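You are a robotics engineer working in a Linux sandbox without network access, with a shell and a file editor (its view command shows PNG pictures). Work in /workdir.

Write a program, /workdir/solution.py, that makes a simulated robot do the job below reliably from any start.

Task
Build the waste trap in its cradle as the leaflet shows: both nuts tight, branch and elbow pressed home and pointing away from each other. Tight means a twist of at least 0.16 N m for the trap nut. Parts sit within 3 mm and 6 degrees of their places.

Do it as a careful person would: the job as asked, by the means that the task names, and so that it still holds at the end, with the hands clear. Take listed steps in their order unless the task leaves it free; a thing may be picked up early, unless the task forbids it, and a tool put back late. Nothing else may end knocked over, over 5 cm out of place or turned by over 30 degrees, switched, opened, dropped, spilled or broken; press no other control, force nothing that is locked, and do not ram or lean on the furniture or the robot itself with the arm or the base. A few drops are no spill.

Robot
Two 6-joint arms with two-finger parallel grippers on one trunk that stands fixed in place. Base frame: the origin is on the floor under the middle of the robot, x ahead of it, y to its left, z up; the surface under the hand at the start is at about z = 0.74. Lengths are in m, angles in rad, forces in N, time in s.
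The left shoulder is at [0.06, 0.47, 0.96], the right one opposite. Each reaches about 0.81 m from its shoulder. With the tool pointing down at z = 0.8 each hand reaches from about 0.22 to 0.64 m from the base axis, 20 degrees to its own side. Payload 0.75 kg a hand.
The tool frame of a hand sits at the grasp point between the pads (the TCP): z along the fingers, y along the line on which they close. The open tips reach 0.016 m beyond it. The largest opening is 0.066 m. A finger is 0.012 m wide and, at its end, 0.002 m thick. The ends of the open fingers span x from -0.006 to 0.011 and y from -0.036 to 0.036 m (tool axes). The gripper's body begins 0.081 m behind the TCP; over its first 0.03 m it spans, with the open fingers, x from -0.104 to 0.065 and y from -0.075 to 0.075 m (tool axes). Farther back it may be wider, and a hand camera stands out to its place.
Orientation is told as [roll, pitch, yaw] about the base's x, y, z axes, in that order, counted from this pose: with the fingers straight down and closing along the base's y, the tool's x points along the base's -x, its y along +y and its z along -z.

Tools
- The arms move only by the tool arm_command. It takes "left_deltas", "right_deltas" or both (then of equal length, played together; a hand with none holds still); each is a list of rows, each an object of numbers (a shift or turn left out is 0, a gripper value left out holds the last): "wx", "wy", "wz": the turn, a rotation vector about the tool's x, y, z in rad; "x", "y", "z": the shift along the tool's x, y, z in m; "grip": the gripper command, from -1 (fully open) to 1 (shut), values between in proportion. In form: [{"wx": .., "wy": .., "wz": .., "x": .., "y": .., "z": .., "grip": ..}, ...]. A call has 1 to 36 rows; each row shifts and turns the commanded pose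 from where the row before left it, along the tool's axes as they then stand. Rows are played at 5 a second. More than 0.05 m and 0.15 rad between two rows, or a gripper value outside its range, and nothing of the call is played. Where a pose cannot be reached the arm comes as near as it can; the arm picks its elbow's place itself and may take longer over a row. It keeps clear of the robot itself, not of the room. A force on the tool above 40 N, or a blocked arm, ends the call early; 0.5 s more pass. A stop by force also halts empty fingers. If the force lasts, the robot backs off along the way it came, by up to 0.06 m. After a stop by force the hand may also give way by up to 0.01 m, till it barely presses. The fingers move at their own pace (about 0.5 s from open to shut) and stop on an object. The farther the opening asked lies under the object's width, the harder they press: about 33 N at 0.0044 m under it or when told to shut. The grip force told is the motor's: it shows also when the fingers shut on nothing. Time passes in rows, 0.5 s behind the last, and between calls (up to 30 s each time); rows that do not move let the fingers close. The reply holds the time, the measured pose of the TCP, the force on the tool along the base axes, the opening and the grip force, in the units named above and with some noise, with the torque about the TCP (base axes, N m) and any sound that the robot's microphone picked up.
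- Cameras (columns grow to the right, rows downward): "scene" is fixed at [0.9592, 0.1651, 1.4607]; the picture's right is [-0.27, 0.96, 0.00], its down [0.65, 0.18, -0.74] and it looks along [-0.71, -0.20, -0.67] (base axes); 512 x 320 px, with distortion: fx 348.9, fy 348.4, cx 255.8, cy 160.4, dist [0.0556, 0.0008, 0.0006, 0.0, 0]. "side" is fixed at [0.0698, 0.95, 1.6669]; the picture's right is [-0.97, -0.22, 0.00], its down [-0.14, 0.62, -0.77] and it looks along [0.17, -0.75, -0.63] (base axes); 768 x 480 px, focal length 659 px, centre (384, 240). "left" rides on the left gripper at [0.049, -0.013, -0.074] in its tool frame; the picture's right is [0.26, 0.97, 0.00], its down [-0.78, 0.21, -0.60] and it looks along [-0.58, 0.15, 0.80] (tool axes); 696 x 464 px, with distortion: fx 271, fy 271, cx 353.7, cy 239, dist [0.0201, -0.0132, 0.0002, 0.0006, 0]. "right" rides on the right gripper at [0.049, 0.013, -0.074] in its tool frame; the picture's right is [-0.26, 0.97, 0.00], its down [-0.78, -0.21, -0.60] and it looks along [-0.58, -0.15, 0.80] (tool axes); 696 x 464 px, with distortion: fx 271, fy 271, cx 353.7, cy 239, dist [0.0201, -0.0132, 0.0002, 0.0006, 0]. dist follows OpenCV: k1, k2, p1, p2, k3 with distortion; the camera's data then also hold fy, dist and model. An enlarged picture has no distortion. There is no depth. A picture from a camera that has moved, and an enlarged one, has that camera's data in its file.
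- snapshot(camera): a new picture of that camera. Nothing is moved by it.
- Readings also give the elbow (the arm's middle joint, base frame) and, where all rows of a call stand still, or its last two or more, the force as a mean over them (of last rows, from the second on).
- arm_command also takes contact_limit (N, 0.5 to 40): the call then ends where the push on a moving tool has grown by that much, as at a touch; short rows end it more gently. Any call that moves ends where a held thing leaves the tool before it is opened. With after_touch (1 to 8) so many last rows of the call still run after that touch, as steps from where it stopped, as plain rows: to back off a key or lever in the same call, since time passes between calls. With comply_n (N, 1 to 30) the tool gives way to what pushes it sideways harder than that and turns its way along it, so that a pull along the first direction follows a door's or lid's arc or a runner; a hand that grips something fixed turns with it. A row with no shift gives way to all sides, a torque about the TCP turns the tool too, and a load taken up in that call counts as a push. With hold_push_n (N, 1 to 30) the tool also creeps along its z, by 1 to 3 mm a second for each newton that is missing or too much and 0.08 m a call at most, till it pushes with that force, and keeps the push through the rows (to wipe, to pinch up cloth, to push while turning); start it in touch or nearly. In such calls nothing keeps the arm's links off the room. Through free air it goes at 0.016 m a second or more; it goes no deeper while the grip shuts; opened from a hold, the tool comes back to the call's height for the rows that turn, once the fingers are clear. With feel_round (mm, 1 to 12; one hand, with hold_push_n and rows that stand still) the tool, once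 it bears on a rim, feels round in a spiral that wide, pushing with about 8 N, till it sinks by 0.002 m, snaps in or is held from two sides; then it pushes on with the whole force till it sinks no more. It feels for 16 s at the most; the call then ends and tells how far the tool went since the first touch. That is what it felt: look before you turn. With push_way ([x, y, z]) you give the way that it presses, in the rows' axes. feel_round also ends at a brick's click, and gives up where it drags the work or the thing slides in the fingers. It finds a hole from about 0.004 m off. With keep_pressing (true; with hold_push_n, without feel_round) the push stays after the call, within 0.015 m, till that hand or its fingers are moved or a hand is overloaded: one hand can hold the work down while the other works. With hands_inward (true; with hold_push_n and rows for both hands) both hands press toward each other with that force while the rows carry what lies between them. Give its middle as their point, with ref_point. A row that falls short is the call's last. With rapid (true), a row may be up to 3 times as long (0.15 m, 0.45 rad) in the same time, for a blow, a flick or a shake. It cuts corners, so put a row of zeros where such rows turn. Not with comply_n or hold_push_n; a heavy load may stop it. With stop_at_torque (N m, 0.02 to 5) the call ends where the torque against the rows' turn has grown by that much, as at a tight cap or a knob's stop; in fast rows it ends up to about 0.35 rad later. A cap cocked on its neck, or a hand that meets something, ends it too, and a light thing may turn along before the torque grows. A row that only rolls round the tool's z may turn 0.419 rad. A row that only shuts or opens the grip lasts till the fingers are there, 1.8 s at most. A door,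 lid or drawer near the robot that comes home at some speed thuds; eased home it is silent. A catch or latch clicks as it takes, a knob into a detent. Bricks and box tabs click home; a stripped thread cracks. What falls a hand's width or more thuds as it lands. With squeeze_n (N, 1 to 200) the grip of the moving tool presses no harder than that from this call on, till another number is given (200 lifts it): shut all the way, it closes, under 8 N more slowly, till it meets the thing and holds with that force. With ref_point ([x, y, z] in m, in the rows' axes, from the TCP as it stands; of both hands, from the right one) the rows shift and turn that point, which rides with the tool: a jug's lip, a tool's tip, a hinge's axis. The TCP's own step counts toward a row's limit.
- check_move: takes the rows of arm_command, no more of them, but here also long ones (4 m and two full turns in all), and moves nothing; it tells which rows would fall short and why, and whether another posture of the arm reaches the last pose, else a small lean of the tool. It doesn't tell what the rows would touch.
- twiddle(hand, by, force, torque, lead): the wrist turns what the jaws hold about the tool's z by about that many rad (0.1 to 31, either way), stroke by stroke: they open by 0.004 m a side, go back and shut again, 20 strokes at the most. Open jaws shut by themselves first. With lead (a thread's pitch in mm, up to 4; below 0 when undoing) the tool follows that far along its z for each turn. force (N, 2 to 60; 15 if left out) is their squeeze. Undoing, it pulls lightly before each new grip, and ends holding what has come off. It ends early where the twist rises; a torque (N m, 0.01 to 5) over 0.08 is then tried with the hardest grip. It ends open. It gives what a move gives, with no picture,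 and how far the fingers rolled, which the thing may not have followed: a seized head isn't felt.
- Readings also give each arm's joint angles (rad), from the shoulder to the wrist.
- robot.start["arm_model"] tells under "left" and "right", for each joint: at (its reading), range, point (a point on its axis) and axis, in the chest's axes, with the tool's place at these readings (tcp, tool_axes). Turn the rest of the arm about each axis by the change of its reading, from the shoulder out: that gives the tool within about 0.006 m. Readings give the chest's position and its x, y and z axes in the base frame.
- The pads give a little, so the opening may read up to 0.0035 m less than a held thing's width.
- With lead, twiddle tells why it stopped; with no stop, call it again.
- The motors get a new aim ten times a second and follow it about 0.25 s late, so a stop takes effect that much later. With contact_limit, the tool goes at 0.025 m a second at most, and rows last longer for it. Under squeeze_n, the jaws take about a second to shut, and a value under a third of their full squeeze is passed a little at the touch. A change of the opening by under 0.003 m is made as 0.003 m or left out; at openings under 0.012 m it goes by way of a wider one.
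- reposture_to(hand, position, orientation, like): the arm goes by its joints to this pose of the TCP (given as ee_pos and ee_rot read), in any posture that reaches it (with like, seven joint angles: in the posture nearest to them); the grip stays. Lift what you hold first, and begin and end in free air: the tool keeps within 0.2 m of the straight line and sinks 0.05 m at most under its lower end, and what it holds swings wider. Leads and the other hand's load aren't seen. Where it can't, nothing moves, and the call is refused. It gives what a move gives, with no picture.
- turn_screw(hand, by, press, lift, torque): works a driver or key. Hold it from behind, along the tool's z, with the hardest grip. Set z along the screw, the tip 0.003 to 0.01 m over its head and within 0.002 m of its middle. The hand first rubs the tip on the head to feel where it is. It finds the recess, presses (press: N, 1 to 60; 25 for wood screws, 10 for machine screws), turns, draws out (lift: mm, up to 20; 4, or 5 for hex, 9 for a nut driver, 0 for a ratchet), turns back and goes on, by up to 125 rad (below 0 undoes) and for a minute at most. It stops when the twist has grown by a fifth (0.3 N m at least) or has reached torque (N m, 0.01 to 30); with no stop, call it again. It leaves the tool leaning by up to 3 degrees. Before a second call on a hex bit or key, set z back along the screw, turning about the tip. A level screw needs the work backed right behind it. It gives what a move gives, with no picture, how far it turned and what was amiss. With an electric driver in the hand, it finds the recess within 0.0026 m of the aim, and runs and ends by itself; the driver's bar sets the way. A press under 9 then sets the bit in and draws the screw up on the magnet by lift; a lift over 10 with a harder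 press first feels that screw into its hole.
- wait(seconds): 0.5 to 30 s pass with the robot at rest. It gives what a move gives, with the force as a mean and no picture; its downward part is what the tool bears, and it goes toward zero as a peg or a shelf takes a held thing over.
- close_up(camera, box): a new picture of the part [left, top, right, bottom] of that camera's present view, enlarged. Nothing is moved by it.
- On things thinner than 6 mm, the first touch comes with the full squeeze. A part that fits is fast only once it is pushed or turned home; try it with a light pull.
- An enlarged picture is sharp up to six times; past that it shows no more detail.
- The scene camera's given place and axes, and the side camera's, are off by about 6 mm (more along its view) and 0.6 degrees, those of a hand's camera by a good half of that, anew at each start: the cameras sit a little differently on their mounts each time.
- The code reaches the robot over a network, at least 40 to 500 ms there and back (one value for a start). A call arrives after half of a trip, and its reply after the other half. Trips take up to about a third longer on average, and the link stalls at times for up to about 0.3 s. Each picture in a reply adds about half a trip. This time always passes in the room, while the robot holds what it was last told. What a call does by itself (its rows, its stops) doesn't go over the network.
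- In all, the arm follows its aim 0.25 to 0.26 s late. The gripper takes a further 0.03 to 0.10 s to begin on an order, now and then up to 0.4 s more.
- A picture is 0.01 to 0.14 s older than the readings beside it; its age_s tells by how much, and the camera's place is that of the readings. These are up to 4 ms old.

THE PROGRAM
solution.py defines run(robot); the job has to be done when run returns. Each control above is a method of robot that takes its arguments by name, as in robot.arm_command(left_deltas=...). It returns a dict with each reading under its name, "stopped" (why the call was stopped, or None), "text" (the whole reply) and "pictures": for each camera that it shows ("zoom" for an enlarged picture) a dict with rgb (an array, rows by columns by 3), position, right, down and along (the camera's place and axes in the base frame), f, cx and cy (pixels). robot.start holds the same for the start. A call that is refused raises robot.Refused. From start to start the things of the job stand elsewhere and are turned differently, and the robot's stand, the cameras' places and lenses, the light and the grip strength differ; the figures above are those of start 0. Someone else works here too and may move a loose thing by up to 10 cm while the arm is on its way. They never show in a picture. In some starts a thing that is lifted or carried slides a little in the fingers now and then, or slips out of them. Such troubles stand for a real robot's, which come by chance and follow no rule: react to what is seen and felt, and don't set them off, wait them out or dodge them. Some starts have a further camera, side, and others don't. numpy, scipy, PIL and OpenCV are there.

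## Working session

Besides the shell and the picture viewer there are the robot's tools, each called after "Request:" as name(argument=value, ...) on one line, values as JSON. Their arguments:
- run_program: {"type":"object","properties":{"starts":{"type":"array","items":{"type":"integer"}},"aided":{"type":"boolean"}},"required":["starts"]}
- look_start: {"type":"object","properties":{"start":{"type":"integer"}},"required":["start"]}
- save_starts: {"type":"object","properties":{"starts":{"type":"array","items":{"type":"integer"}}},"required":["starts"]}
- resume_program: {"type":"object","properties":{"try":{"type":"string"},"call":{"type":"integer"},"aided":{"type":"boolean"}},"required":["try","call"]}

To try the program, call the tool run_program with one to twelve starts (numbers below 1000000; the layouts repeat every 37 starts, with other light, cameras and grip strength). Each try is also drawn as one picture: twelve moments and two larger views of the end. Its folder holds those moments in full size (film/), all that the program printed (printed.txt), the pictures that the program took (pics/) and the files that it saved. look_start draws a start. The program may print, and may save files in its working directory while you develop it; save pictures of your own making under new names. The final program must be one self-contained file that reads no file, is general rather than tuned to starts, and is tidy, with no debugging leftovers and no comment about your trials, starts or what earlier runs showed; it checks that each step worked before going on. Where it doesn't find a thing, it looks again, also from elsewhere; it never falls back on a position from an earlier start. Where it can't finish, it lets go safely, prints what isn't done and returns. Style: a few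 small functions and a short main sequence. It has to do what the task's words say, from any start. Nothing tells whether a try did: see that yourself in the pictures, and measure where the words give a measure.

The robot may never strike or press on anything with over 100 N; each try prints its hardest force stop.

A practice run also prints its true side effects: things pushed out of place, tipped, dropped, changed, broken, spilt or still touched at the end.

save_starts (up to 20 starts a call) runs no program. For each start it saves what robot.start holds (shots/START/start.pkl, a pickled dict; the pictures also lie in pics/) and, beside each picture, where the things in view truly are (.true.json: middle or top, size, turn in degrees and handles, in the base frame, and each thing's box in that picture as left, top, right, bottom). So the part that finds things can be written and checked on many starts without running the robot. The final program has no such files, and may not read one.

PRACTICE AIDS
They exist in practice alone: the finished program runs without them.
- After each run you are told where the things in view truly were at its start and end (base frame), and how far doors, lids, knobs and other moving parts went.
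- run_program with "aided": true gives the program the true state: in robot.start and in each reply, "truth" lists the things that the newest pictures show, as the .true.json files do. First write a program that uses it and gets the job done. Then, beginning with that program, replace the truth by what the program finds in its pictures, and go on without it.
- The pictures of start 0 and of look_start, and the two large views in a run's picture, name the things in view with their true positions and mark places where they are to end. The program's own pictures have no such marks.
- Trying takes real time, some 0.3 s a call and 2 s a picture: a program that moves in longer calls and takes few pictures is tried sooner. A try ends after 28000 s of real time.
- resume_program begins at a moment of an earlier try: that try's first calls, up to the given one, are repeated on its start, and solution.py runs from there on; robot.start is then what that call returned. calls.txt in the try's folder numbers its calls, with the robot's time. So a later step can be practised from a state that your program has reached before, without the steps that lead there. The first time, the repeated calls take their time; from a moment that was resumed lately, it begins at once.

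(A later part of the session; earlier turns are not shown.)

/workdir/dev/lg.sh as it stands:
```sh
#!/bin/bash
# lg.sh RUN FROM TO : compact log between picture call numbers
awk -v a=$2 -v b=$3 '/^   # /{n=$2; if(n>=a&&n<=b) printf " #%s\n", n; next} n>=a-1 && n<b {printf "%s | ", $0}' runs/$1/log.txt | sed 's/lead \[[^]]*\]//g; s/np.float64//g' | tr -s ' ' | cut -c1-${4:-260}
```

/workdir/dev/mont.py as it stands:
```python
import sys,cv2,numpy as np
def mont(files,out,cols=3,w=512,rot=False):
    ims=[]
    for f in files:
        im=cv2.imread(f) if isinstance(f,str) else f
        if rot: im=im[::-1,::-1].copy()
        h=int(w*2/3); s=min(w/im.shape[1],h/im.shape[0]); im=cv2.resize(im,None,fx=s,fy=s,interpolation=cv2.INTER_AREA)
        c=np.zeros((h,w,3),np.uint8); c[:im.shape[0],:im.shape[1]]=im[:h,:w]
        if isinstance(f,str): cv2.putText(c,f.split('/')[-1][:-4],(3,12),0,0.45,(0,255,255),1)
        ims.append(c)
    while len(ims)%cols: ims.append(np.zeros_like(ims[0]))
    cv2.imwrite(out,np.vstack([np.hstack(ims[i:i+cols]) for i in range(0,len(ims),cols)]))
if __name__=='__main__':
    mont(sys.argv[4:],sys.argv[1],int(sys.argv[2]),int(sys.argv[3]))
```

```bash
cd /workdir && echo S0; dev/lg.sh 031_start0 219 232; dev/lg.sh 031_start0 355 380; echo; echo S23; dev/lg.sh 031_start23 172 195;  echo; echo S7; dev/lg.sh 031_start7 184 201; grep -h "stroke" runs/031_start0/log.txt | sed 's/lead \[[^]]*\]//g; s/tcp \[[^]]*\]//' | tr -s ' ' | cut -c1-120; python3 dev/mont.py /tmp/m.png 4 400 $(ls runs/031_start0/v22[5-9]*|head -1) $(ls runs/031_start0/v23*|head -1) runs/031_start0/v38*seat* runs/031_start7/v20*seat* runs/031_start7/v23*seat* runs/031_start23/v19*seat* $(ls runs/031_start23/v18*|tail -2)
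```

```text
S0
== state 218 washer | plan nut left cost 1.0 pitch 15 lean 15 [ 0. 0. 15.] 1 | plan nut right cost 1.7 pitch 45 lean 44 [ 0. 0. 15.] 1 | relook nut True 0.81 [-0.27 0.19 -1.38] [266.33 257.19 773.31] | #222
plan nut left cost 1.2 pitch 15 lean 15 [ 0. 0. 15.] 1 | plan nut left cost 1.2 pitch 15 lean 15 [ 0. 0. 15.] 1 | relook nut False 0.23 [-22.9 8.77 -10.56] [243.43 265.96 762.76] | #225
TROUBLE nut it is no longer where it was | plan nut left cost 1.2 pitch 15 lean 15 [ 0. 0. 15.] 1 | plan nut right cost 1.7 pitch 45 lean 44 [ 0. 0. 15.] 1 | relook nut False 0.30 [43.9 0.34 4.46] [310.22 257.53 777.77] | #231
 #232
 #356
relook nut True 0.86 [ 0.41 0.18 -0.31] [ 500.57 -238.05 770.83] | #358
relook nut True 0.86 [ 0.43 0.32 -0.1 ] [ 501. -237.72 770.73] | #360
 miss [0.53 0.46 1.17] | shut t 484.5 tcp [ 504.1 -236.59 779.93] F [-1.7, -2.0, 6.1] M [0.19, 0.13, -0.01] gap 0.0543 33.4 | load 0.84 gap 0.0543 [-0.17 -0.81 0.09] [0.63 0.3 ] | #363
carry [0.12] [1] lean 0 yaw 45 | load 0.80 gap 0.0546 [ 0.09 -0.07 -0.44] [-0.55 0.65] | base 0.75 [ 9.85 -4.04 -0.16] [ 2.24 -0.07] | #367
lower [-8.03 2.76 19.75] [ 2. -11. 10. 5. -7. -4.] | load 0.79 gap 0.0546 [ 1.03 -0.27 -0.78] [-1.49 3.18] | base 0.52 [ 5.27 -7.39 14.9 ] [-0.33 -0.7 ] | #369
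lower [1.93 7.29 4.94] [-12. 12. 16. 8. -15. -10.] | load 0.78 gap 0.0546 [-0.01 -0.07 0.03] [0.79 0.59] | base 0.53 [ 9.11 -4.19 1.06] [ 6.1 -4.33] | #371
lower [-2.81 -3.82 18.54] [ -1. -56. 10. 2. -10. -6.] | load 0.64 gap 0.0546 [ 0.2 -0.03 -0.22] [0.62 0.13] | base 0.79 [ 7.84 -4.2 -0.74] [0.07 0.05] | #373
lower [-1.06 -1.01 -5.22] [ 2. -14. 6. -5. -10. 1.] | down t 499.9 tcp [413.56 -45.93 882.54] F [6.0, 5.2, 11.2] M [-0.3, 0.44, 0.01] gap 0.0546 32.8 | SEAT nut 0.34 [ 1.05 -0.67 3.98] [9.09 7.51] | #379

S23
 miss [-1.59 0.27 3.97] | relook washer True 0.90 [ 0.12 -0.31 -0.16] [448.64 54.4 769.42] | #173
 miss [5.1 1.51 2.74] | relook washer True 0.89 [-0.55 0.4 0.02] [448.1 54.8 769.44] | #175
 miss [1.33 0.05 0.8 ] | relook washer True 0.90 [-0.05 0.18 0.03] [448.05 54.98 769.47] | #177
 miss [-0.66 -1.78 -0.13] | shut t 258.6 tcp [423.86 57.38 785.35] F [-2.5, -3.3, 0.7] M [0.27, -0.2, -0.09] gap 0.0022 30.1 | load 0.91 gap 0.0022 [ 1.54 1.07 -1.32] [-1.34 0.36] | #180
carry [0.07] [1] lean 31 yaw -30 | load 0.92 gap 0.0022 [ 0.01 -0.02 0.1 ] [0.69 0.7 ] | base 0.79 [ 0.35 0.59 -2.16] [2. 0.69] | #184
lower [-1.76 -1.42 19.97] [ -1. -9. 8. 3. -16. -2.] | load 0.92 gap 0.0022 [ 0.01 0.02 -0.03] [0.33 0.17] | base 0.83 [-0.99 0.24 -2.07] [0.2 0.05] | #186
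lower [0.2 0.69 3.69] [ -1. -50. -1. 2. -8. 2.] | load 0.93 gap 0.0022 [-0.59 -0.28 -1.03] [-2.35 1.87] | base 0.86 [ 0.23 0.31 -0.33] [ 0.46 -0.08] | #188
lower [-0.39 0.49 -2.65] [ -1. -23. -5. 1. 1. 1.] | SEAT washer 0.01 [ 0.03 -0.63 72.33] [-1.32 1.12] | #193
plan washer right cost 4.1 pitch 30 lean 30 [22.1 3.3 14.44] 1 | relook washer True 0.83 [-0.7 1.43 -0.15] [ 452.33 -244.49 770.44] | 

S7
 miss [-0.47 -0.53 0.08] | shut t 234.2 tcp [313.18 97.5 790.2 ] F [3.3, -3.2, 0.5] M [-0.03, 0.02, 0.04] gap 0.0031 32.9 | load 0.92 gap 0.0031 [-0.94 1.36 0.26] [0.26 0.7 ] | #186
carry [0.] [1] lean 16 yaw 30 | load 0.94 gap 0.0031 [0.09 0.02 0.03] [ 1.31 -2.12] | base 0.81 [-1.77 0.09 -0.47] [ 0.03 -0.59] | #190
lower [1.03 1.65 1.82] [ 0. -35. 1. -2. -8. 2.] | load 0.93 gap 0.0031 [-0.07 -0.02 0.07] [ 1.36 -1.51] | base 0.77 [-1.24 -0.11 -0.54] [-0.05 -0.33] | #192
lower [ 0.13 -0.16 1.35] [ -1. -21. -2. -1. -4. 4.] | load 0.94 gap 0.0031 [-0.03 0.02 0.02] [ 1.06 -1.43] | base 0.83 [-1.48 0.7 -0.34] [-0.09 0.06] | #194
lower [ 0.45 -1.03 -3.07] [ -2. -21. 2. 1. -8. 7.] | SEAT washer 0.43 [-0.77 -0.27 1.27] [-11.34 6.69] | #200
plan washer right cost 4.4 pitch 15 lean 15 [-22.2 -0. 14.59] 1 | relook washer True 0.85 [ 0.05 -0.68 1.21] [ 291.19 -198.29 773.58] | 
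stroke 27/28 h -1.3 t 342.1 F [-14.4, 14.5, -0.3] M [-0.48, -0.41, 0.19] gap 0.0543 15.6 
stroke 27/28 h -2.4 t 360.3 F [-14.5, 14.0, 0.5] M [-0.53, -0.45, 0.21] gap 0.0546 16.4 
stroke 27/28 h -4.7 t 378.1 F [-15.4, 13.7, 0.6] M [-0.34, -0.4, 0.18] gap 0.0549 15.2 
stroke 27/28 h -5.0 t 394.7 F [-13.9, 14.2, -0.2] M [-0.38, -0.3, 0.18] gap 0.0546 15.6 
stroke 27/28 h -7.0 t 411.0 F [-13.7, 13.8, -0.2] M [-0.31, -0.31, 0.19] gap 0.054 16.3 
stroke 27/28 h -8.7 t 429.9 F [-13.7, 12.0, 0.4] M [-0.24, -0.15, 0.44] gap 0.0543 12.6 
stroke 1/28 h -9.8 t 445.4 F [2.6, -4.6, 5.5] M [0.02, 0.08, 0.15] gap 0.0546 13.3 
stroke 6/28 h -9.9 t 453.9 F [-1.2, 0.7, 3.8] M [0.03, 0.04, 0.02] gap 0.0498 16.4 [ WARN:0@0.019] global loadsave.cpp:275 findDecoder imread_('runs/031_start0/v38*seat*'): can't open/read file: check file path/integrity
Traceback (most recent call last):
  File "/workdir/dev/mont.py", line 14, in <module>
    mont(sys.argv[4:],sys.argv[1],int(sys.argv[2]),int(sys.argv[3]))
    ~~~~^^^^^^^^^^^^^^^^^^^^^^^^^^^^^^^^^^^^^^^^^^^^^^^^^^^^^^^^^^^^
  File "/workdir/dev/mont.py", line 7, in mont
    h=int(w*2/3); s=min(w/im.shape[1],h/im.shape[0]); im=cv2.resize(im,None,fx=s,fy=s,interpolation=cv2.INTER_AREA)
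                          ^^^^^^^^
AttributeError: 'NoneType' object has no attribute 'shape'
```

View /tmp/m.png

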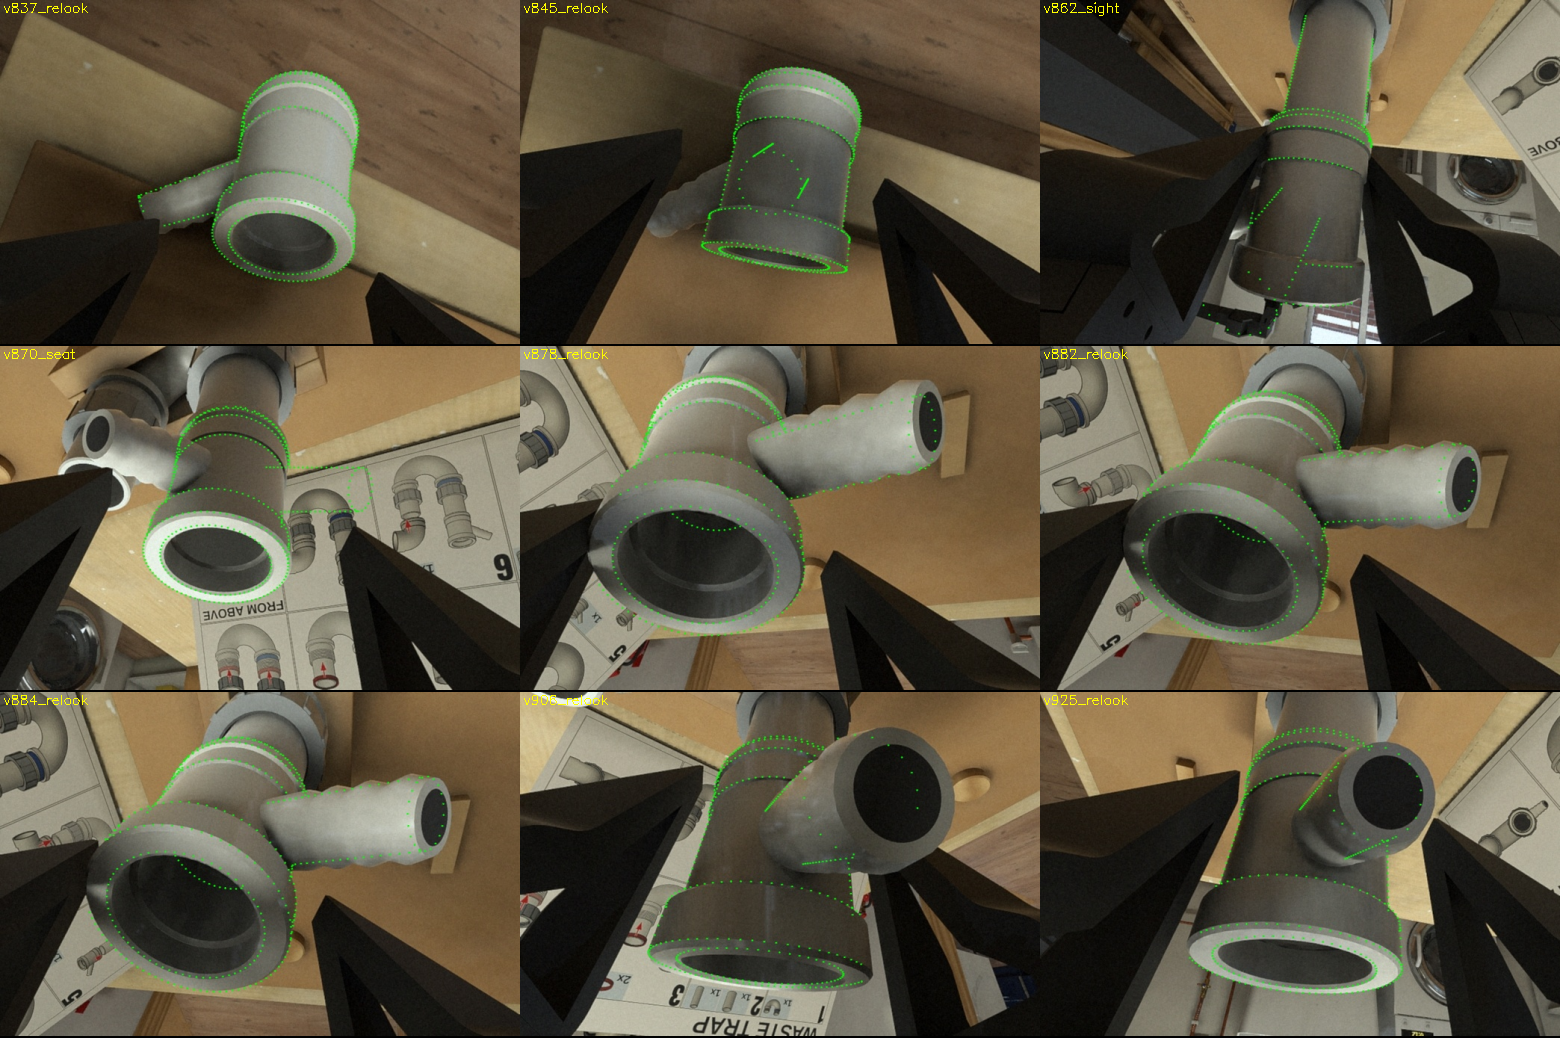

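```bash
cd /workdir; ls; wc -l src/* dev/*; ls runs | tail -20
```

```text
dev
pics
runs
shots
solution.py
src
start0
    88 src/00_geometry.py
   122 src/10_shapes.py
   182 src/20_vision.py
    55 src/30_kinematics.py
   176 src/40_arm.py
   118 src/50_bench.py
   231 src/60_finding.py
   124 src/70_planning.py
   283 src/80_handling.py
    34 src/90_main.py
    11 dev/an1.py
    17 dev/an2.py
    47 dev/an3.py
    19 dev/an4.py
    25 dev/an5.py
    53 dev/autofit.py
     2 dev/build.sh
    41 dev/fitshape.py
     1 dev/g.py
    25 dev/glob0.py
     3 dev/lg.sh
    67 dev/lib0.py
    14 dev/mont.py
    19 dev/off.py
    62 dev/offplan.py
    11 dev/plot.py
     0 dev/pose2_bend.pkl
     4 dev/pose2_branch.pkl
     0 dev/pose2_elbow.pkl
     3 dev/pose2_nut.pkl
     1 dev/pose2_pipe.pkl
     3 dev/pose2_washer.pkl
     2 dev/pose_branch.pkl
     1 dev/pose_elbow.pkl
    32 dev/rec.py
    13 dev/shp0.py
    32 dev/spig.py
   104 dev/vis0.py
    25 dev/x1.py
    10 dev/x10.py
    19 dev/x11.py
    19 dev/x12.py
    16 dev/x13.py
    21 dev/x14.py
    12 dev/x2.py
    42 dev/x3.py
    27 dev/x4.py
    14 dev/x5.py
    18 dev/x6.py
    31 dev/x7.py
    27 dev/x8.py
    37 dev/x9.py
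    20 dev/x_grip.py
    46 dev/xlib.py
  2409 total
028_start4
028_start5
028_start6
028_start7
028_start8
028_start9
029_start0
029_start1
029_start2
029_start3
030_start0
030_start1
030_start2
030_start4
031_start0
031_start10
031_start2
031_start23
031_start4
031_start7
```

```bash
cd /workdir; cat src/00_geometry.py src/10_shapes.py src/20_vision.py
```

```text
"""Builds the waste trap: pipes, washers, nuts, appliance branch and outlet elbow.

Every part is a dimensioned model that is fitted to the edges in the hand cameras' pictures.
A part is found, gripped in a way that also suits its seat, guided onto the seat by sight,
pushed or screwed home, and then looked at again before the next step begins.
"""
import collections
import functools
import itertools

import cv2
import numpy as np
from numpy.linalg import inv, norm
from scipy import ndimage
from scipy.optimize import least_squares
from scipy.spatial.transform import Rotation

MM = 1e-3
DEG = np.pi / 180
X, Y, Z = np.eye(3)


class Trouble(Exception):
    """A step did not work out."""


# ---------------------------------------------------------------- geometry (poses are 4 x 4)

def unit(v):
    v = np.asarray(v, float)
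    return v / (norm(v, axis=-1, keepdims=True) + 1e-12)


def pose(R=np.eye(3), p=(0, 0, 0)):
    R, p = np.asarray(R, float), np.asarray(p, float)
    T = np.zeros(np.broadcast_shapes(R.shape[:-2], p.shape[:-1]) + (4, 4))
    T[..., :3, :3], T[..., :3, 3], T[..., 3, 3] = R, p, 1
    return T


def shift(p):
    return pose(p=p)


def turn(axis, angle):
    """Pose turned about an axis through the origin; the angle may be an array."""
    K = np.cross(np.eye(3), unit(axis))
    angle = np.asarray(angle, float)[..., None, None]
    return pose(np.eye(3) + np.sin(angle) * K + (1 - np.cos(angle)) * K @ K)


def spin(vector):
    return turn(vector, norm(vector))


def apply(T, points):
    points = np.asarray(points, float)
    origin = T[..., :3, 3] if points.ndim == 1 else T[..., None, :3, 3]
    return points @ np.swapaxes(T[..., :3, :3], -1, -2) + origin


def rotvec(T):
    return Rotation.from_matrix(T[..., :3, :3]).as_rotvec()


def about(point, T):
    """The turn T, made about a point instead of the origin."""
    return shift(point) @ T @ shift(-np.asarray(point))


def swing(a, b):
    """The smallest turn that takes direction a to direction b."""
    axis = np.cross(a, b)
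    return turn(axis if norm(axis) > 1e-9 else np.cross(a, [.6, .8, .1]), angle_between(a, b))


def angle_between(a, b):
    return np.arctan2(norm(np.cross(a, b), axis=-1), (np.asarray(a) * b).sum(-1))


def wrap(angle):
    return (angle + np.pi) % (2 * np.pi) - np.pi


def box_distance(points, low, high):
    d = np.maximum(np.subtract(low, points), points - np.asarray(high))
    return norm(np.maximum(d, 0), axis=-1) + np.minimum(d.max(-1), 0)

# ---------------------------------------------------------------- shapes

class Shape:
    """A solid made of lathed pieces: (profile of (radius, height), origin, axis, with rims?), in mm."""

    def __init__(self, *pieces):
        self.pieces = pieces
        rims, bands = [], []
        for profile, origin, axis, with_rims in pieces:
            T, corners = shift(np.multiply(origin, MM)) @ swing(Z, axis), np.multiply(profile, MM)
            sides = np.roll(corners, -1, 0) - corners
            normals = unit(sides[:, ::-1] * [1, -1])
            for (r, h), side, before, normal in zip(corners, sides, np.roll(normals, 1, 0), normals):
                if with_rims and r > 0 and before[0] * normal[1] - before[1] * normal[0] > .45:
                    out = (T @ turn(Z, np.linspace(0, 2 * np.pi, int(np.pi * r / MM), endpoint=False)))[:, :3, 0]
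                    n = unit(before + normal)
                    rims.append(np.c_[apply(T, h * Z) + r * out, np.cross(axis, out), n[0] * out + n[1] * T[:3, 2]])
                count = round(norm(side) / (2 * MM)) if normal[0] > .8 else 0
                for part in (np.arange(count) + .5) / max(count, 1):
                    bands.append(np.r_[apply(T, (h + part * side[1]) * Z), axis, r + part * side[0], normal])
        self.rims, self.bands = np.vstack(rims), np.array(bands)
        spread = self.bands[:, 6:7] * np.sqrt(np.maximum(1 - self.bands[:, 3:6] ** 2, 0))
        extent = np.vstack([self.rims[:, :3], self.bands[:, :3] + spread, self.bands[:, :3] - spread])
        self.low, self.high = extent.min(0) - 4 * MM, extent.max(0) + 4 * MM
        self.middle, self.radius = (self.low + self.high) / 2, norm(self.high - self.low) / 2

    def solid(self):
        """Occupancy on a grid of millimetres."""
        grid = np.stack(np.meshgrid(*map(np.arange, self.low / MM, self.high / MM), indexing="ij"), -1)
        solid = np.zeros(grid.shape[:3], bool)
        for profile, origin, axis, _ in self.pieces:
            section = cv2.fillPoly(np.zeros((1000, 200), np.uint8), [np.int32(np.add(profile, [0, 100]) * 4)], 1)
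            h = (grid - origin) @ np.asarray(axis, float)
            r = np.sqrt(np.maximum(((grid - origin) ** 2).sum(-1) - h * h, 0))
            solid |= section[np.int32(4 * h + 400.5).clip(0, 999), np.int32(4 * r + .5).clip(0, 199)] > 0
        return solid

    def field(self):
        return (ndimage.distance_transform_edt(~self.solid) - ndimage.distance_transform_edt(self.solid)) * MM

    def skin(self):
        """Points spread over the surface."""
        cells = np.argwhere(self.solid & ~ndimage.binary_erosion(self.solid))
        return self.low + MM * cells[np.unique(cells // 5, axis=0, return_index=True)[1]]

    def cell(self, points):
        index = np.clip(np.int32((points - self.low) / MM + .5), 0, np.subtract(self.solid.shape, 1))
        return index[..., 0], index[..., 1], index[..., 2]

    def distance(self, points):
        return self.field[self.cell(points)] + np.maximum(box_distance(points, self.low, self.high), 0)

    def hides(self, points, eye):
        """Whether the solid lies between the points and the eye."""
        way = unit(eye - points)
        first = np.maximum(((self.middle - points) * way).sum(1) - self.radius, 0)
        steps = first[:, None, None] + np.arange(0, 2 * self.radius, 1.5 * MM)[:, None]
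        return self.solid[self.cell(points[:, None] + steps * way[:, None])].any(1)

    def edges(self, eye):
        """Points, tangents and normals along the rims and outlines that can be seen from the eye."""
        centre, axis, r, out, up = np.split(self.bands, [3, 6, 7, 8], axis=1)
        h = ((eye - centre) * axis).sum(1, keepdims=True)
        across = eye - centre - h * axis
        cos = (r * out - h * up) / (out * norm(across, axis=1, keepdims=True) + 1e-9)
        edges = [self.rims]
        for side in (1, -1):
            e = cos * unit(across) + side * np.sqrt(np.maximum(1 - cos * cos, 0)) * np.cross(axis, unit(across))
            edges.append(np.c_[centre + r * e, out * axis - up * e, out * e + up * axis][np.abs(cos[:, 0]) < .97])
        edges = np.vstack(edges)
        return edges[~self.hides(edges[:, :3] + 1.1 * MM * edges[:, 6:], eye)]


def lathe(profile, origin=(0, 0, 0), axis=Z, with_rims=True):
    return profile, origin, axis, with_rims


def pipe_shape(length):
    return Shape(lathe([(16.8, 0), (19.2, 0), (20, 1), (20, length - 1), (19.2, length), (16.8, length)]))


def elbow_shape():
    disc = [(0, -2.8), (22.2, -2.8), (22.2, 2.8), (0, 2.8)]
    arc = [lathe(disc, (26.2 * (1 - np.cos(a)), 0, 20 + 26.2 * np.sin(a)), (np.sin(a), 0, np.cos(a)), False)
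           for a in (np.arange(12) + .5) * np.pi / 24]
    outlet = lathe([(21.3, 26.2), (24.1, 26.2), (24.1, 44.2), (21.3, 44.2)], (0, 0, 46.2), X)
    return Shape(lathe(SOCKET + [(21.3, 20.1)]), outlet, *arc)


SOCKET = [(21.3, 0), (24.1, 0), (24.1, 2.2), (25.15, 3), (25.15, 8), (24.1, 9), (24.1, 20.1)]
MOUTH = [(21.05, 0), (21.05, -30), (17.2, -30), (17.2, -36), (0, -36), (0, -38), (27, -38), (27, -30), (23.45, -30),
         (23.45, 0)]
BEND = Shape(lathe(MOUTH, (0, 45, 0)), lathe(MOUTH, (0, -45, 0)))
LONG_PIPE, SHORT_PIPE = pipe_shape(105), pipe_shape(72)
WASHER = Shape(lathe([(21, 0), (24, 0), (24, 7), (21, 7), (20.4, 6), (20.4, 1)]))
NUT = Shape(lathe([(24.7, 0), (27.6, 0), (27.6, 23), (21.3, 23), (20.35, 21.8), (20.35, 19.5), (24.7, 19.5)]))
BRANCH = Shape(lathe(SOCKET + [(23.1, 20.1), (23.1, 53.25), (26, 53.25), (26, 64), (20, 64), (20, 22), (21.3, 22)]),
               lathe([(0, 20), (8.5, 20), (6.5, 63), (0, 63)], (0, 0, 24), (np.cos(30 * DEG), 0, .5)))
ELBOW = elbow_shape()


class Thing:
    """A shape at a pose."""

    def __init__(self, shape, at):
        self.shape, self.at = shape, at

    @property
    def middle(self):
        return apply(self.at, self.shape.middle)

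    @property
    def skin(self):
        return apply(self.at, self.shape.skin)

    def distance(self, points):
        return self.shape.distance(apply(inv(self.at), points))


# ---------------------------------------------------------------- fitting shapes to pictures

def blueness(rgb):
    _, g, b = cv2.split(cv2.GaussianBlur(np.float32(rgb), (0, 0), 1.2))
    return np.log((b + 3) / (g + 3))


class View:
    """A picture without distortion, taken from the camera pose `at`; `tint` is the board's blueness."""

    def __init__(self, picture, at, blind=(), tint=-1):
        self.rgb, self.at, self.eye, self.tint = picture["rgb"], at, at[:3, 3], tint
        self.f, self.centre = picture["f"], np.array([picture["cx"], picture["cy"]]) - .5
        self.free = np.ones(self.rgb.shape[:2], np.uint8)
        for points in blind:
            cv2.fillConvexPoly(self.free, cv2.convexHull(np.int32(self.project(points).clip(-2e4, 2e4))), 0)
        self.free[:4] = self.free[-4:] = self.free[:, :4] = self.free[:, -4:] = 0

    def contrast(self):
        """Squared relative gradient with its angle doubled, so that both signs of an edge agree."""
        r, g, b = cv2.split(cv2.GaussianBlur(np.float32(self.rgb), (0, 0), 1.2))
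        layers = np.dstack([(r + g + b) / 3, 1.2 * (b - g), 1.2 * (g - r)])
        light = cv2.GaussianBlur(cv2.dilate(layers[..., 0], np.ones((11, 11))), (0, 0), 2) + 10
        slope = (cv2.Sobel(layers, -1, 1, 0) + 1j * cv2.Sobel(layers, -1, 0, 1)) / 8
        doubled = (slope * slope).sum(2) / light ** 2
        return cv2.GaussianBlur(np.float32(np.dstack([doubled.real, doubled.imag])), (0, 0), .8)

    def paleness(self):
        """About 0 on the board, 0.8 on white and grey things, and well over 1 on blue ones."""
        return (1 - blueness(self.rgb) / self.tint) * self.free

    def red(self):
        r, g, _ = cv2.split(cv2.GaussianBlur(np.float32(self.rgb), (0, 0), 1.2))
        return np.uint8((r - g) / (r + g + 12) > .36) & self.free

    @functools.lru_cache(4)
    def edges(self, red):
        """The contrast, or only that of red things."""
        return self.contrast * cv2.dilate(self.red, np.ones((7, 7)))[..., None] if red else self.contrast

    def project(self, points):
        local = apply(inv(self.at), points)
        return self.f * local[..., :2] / np.maximum(local[..., 2:], MM) + self.centre

    def ray(self, pixels):
        flat = (np.asarray(pixels) - self.centre) / self.f
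        return unit(np.concatenate([flat, np.ones_like(flat[..., :1])], -1) @ self.at[:3, :3].T)

    def ground(self, pixels, height):
        """Where the rays through pixels come down to a height."""
        ray = self.ray(pixels)
        return self.eye + ray * ((height - self.eye[2]) / np.minimum(ray[..., 2], -.01))[..., None]

    def cover(self, thing, margin=0):
        """The pixels that a thing takes up."""
        mask, scale = np.zeros_like(self.free), self.scale(thing.middle)
        if scale < self.f / .02:
            for pixel in np.int32(self.project(thing.skin).clip(-999, 2e3)).tolist():
                cv2.circle(mask, pixel, int((2.5 * MM + margin) * scale + .5), 1, -1)
        return mask

    def scale(self, point):
        """Pixels per metre at a point."""
        return self.f / max(apply(inv(self.at), point)[2], MM)

    def sample(self, image, points):
        u, v = np.moveaxis(np.int32(self.project(points).clip(0, np.subtract(image.shape[1::-1], 1)) + .5), -1, 0)
        return image[v, u]

    def visible(self, thing, others=()):
        """Edge points and tangents of a thing, in its own frame, that nothing hides."""
        edges = thing.shape.edges(apply(inv(thing.at), self.eye))
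        edges = edges[self.sample(self.free, apply(thing.at, edges[:, :3])) > 0]
        for other in others:
            lifted = apply(inv(other.at) @ thing.at, edges[:, :3] + 1.1 * MM * edges[:, 6:])
            edges = edges[~other.shape.hides(lifted, apply(inv(other.at), self.eye))]
        return edges[:, :3], edges[:, 3:6]

    def nearest_edges(self, thing, points, tangents, width):
        """Normals in the picture, pixels along them to the nearest edge, and the trust in each."""
        pixels = self.project(apply(thing.at, points))
        normal = unit(self.project(apply(thing.at, points + 1e-4 * tangents)) - pixels)[:, ::-1] * [1, -1]
        steps = np.linspace(-3 * width, 3 * width, max(13, int(6 * width) | 1))
        probes = np.float32(pixels[:, None] + steps[:, None] * normal[:, None])
        doubled = cv2.remap(self.edges(thing.shape is WASHER), probes[..., 0], probes[..., 1], cv2.INTER_LINEAR)
        nu, nv = normal[:, :1], normal[:, 1:]
        strength = np.sqrt(np.maximum(doubled[..., 0] * (nu * nu - nv * nv) + doubled[..., 1] * 2 * nu * nv, 0))
        a, b, c = strength[:, :-2], strength[:, 1:-1], strength[:, 2:]
        peak = (b >= a) & (b > c)
        offset = peak * (steps[1:-1] + (steps[1] - steps[0]) * .5 * (a - c) / np.minimum(a - 2 * b + c, -1e-9))
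        trust = peak * b * b / (b * b + .012 ** 2) * np.exp(-.5 * (offset / width) ** 2)
        best = np.arange(len(points)), trust.argmax(1)
        return normal, offset[best], trust[best]

    def fit(self, thing, others=(), widths=(2.5, 1.6, 1, .6, .4), freedom=(.02, .3)):
        """The thing moved onto the picture's edges, and the share of its edges that were found."""
        shape, T = thing.shape, thing.at
        stiffness = np.diag(np.repeat(freedom, 3) ** -2.)
        for width in np.maximum(np.multiply(widths, MM * self.scale(thing.middle)), 1.2):
            local, tangents = self.visible(Thing(shape, T), others)
            if len(local) < 25:
                return thing, 0.
            for _ in range(3):
                points, middle = apply(T, local), apply(T, shape.middle)
                normal, offset, trust = self.nearest_edges(Thing(shape, T), local, tangents, width)
                seen = apply(inv(self.at), points)
                slope = np.c_[normal, -(normal * seen[:, :2]).sum(1) / seen[:, 2]] * self.f / seen[:, 2:]
                slope = slope @ self.at[:3, :3].T
                J = np.c_[slope, np.cross(points - middle, slope)]
                weighted = J.T * trust / (2 * width) ** 2
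                back = np.r_[thing.middle - middle, rotvec(thing.at @ inv(T))]
                step = np.linalg.solve(weighted @ J + stiffness, weighted @ offset + stiffness @ back)
                T = shift(step[:3]) @ about(middle, spin(step[3:])) @ T
        return Thing(shape, T), trust.mean()

    def slide(self, thing, span, others=(), spins=(0,)):
        """For turns of the thing about the line of sight: its best place within span, with a score."""
        cell = 1.5 * MM * self.scale(thing.middle)
        field = self.coarse(round(cell, 1), thing.shape is WASHER)
        local, tangents = self.visible(thing, others)
        found, reach = [], int(span / (1.5 * MM))
        for angle in spins if len(local) >= 25 else ():
            T = about(thing.middle, turn(thing.middle - self.eye, angle)) @ thing.at
            pixels = self.project(apply(T, local))
            tu, tv = (self.project(apply(T, local + 1e-4 * tangents)) - pixels).T
            weight = np.hypot(tu, tv) / np.hypot(tu, tv).max()
            cells = np.int32(((pixels + .5) / round(cell, 1)).clip(-30, np.subtract(field.shape[1::-1], 211))) + 120
            low, high = cells.min(0), cells.max(0) + 1
            kernel = np.zeros((*(high - low)[::-1], 2), np.float32)
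            doubled = -weight * np.exp(2j * np.arctan2(tv, tu))
            np.add.at(kernel, tuple((cells - low).T[::-1]), np.c_[doubled.real, doubled.imag])
            window = field[low[1] - reach:high[1] + reach, low[0] - reach:high[0] + reach]
            _, score, _, place = cv2.minMaxLoc(cv2.matchTemplate(window, kernel, cv2.TM_CCORR))
            moved = shift(self.at[:3, :2] @ np.subtract(place, reach) * 1.5 * MM) @ T
            found.append((Thing(thing.shape, moved), score / weight.sum() ** .7))
        return found

    @functools.lru_cache(8)
    def coarse(self, cell, red):
        """Edge directions in cells of so many pixels, with a wide empty border."""
        size = norm(self.edges(red), axis=2, keepdims=True)
        field = cv2.GaussianBlur(self.edges(red) / (size + .015 ** 2) * self.free[..., None], (0, 0), cell)
        return np.pad(cv2.resize(field, None, fx=1 / cell, fy=1 / cell), ((120, 120), (120, 120), (0, 0)))

    def track(self, thing, others=(), span=.03):
        """Like fit, for a thing whose place is known only within span."""
        best = self.fit(thing, others)
        for depth in (0, -.5, .5) if best[1] < .8 else ():
            moved = Thing(thing.shape, shift(depth * span * unit(thing.middle - self.eye)) @ thing.at)
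            for guess, _ in best_of(self.slide(moved, span, others, (0, -.07, .07)), 1):
                best = max(best, self.refine(guess, others), key=lambda result: result[1] - .03 * (result is not best))
        return best

    def refine(self, thing, others=()):
        """Like fit, from a rougher guess."""
        return self.fit(self.fit(thing, others, (4, 2.5, 1.6))[0], others)

    def roll(self, thing, others=()):
        """A branch turned about its axis to where its spigot is seen."""
        def merit(guess):
            points, tangents = self.visible(guess, others)
            spigot = norm(points[:, :2], axis=1) > .028
            if spigot.sum() < 3:
                return 0
            width = max(1.5 * MM * self.scale(guess.middle), 1.2)
            pale = self.sample(self.paleness, apply(guess.at, points[spigot] * [.9, .3, 1])) > .4
            return (self.nearest_edges(guess, points[spigot], tangents[spigot], width)[2] + pale - 1).sum()

        guesses = [Thing(BRANCH, thing.at @ turn(Z, angle)) for angle in np.arange(0, 360, 5) * DEG]
        return self.fit(max(guesses, key=merit), others)

    def share(self, thing, others=()):
        """How much of a thing nothing hides."""
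        return len(self.visible(thing, others)[0]) / len(thing.shape.edges(apply(inv(thing.at), self.eye)))


def best_of(results, count):
    return sorted(results, key=lambda result: -result[1])[:count]
```

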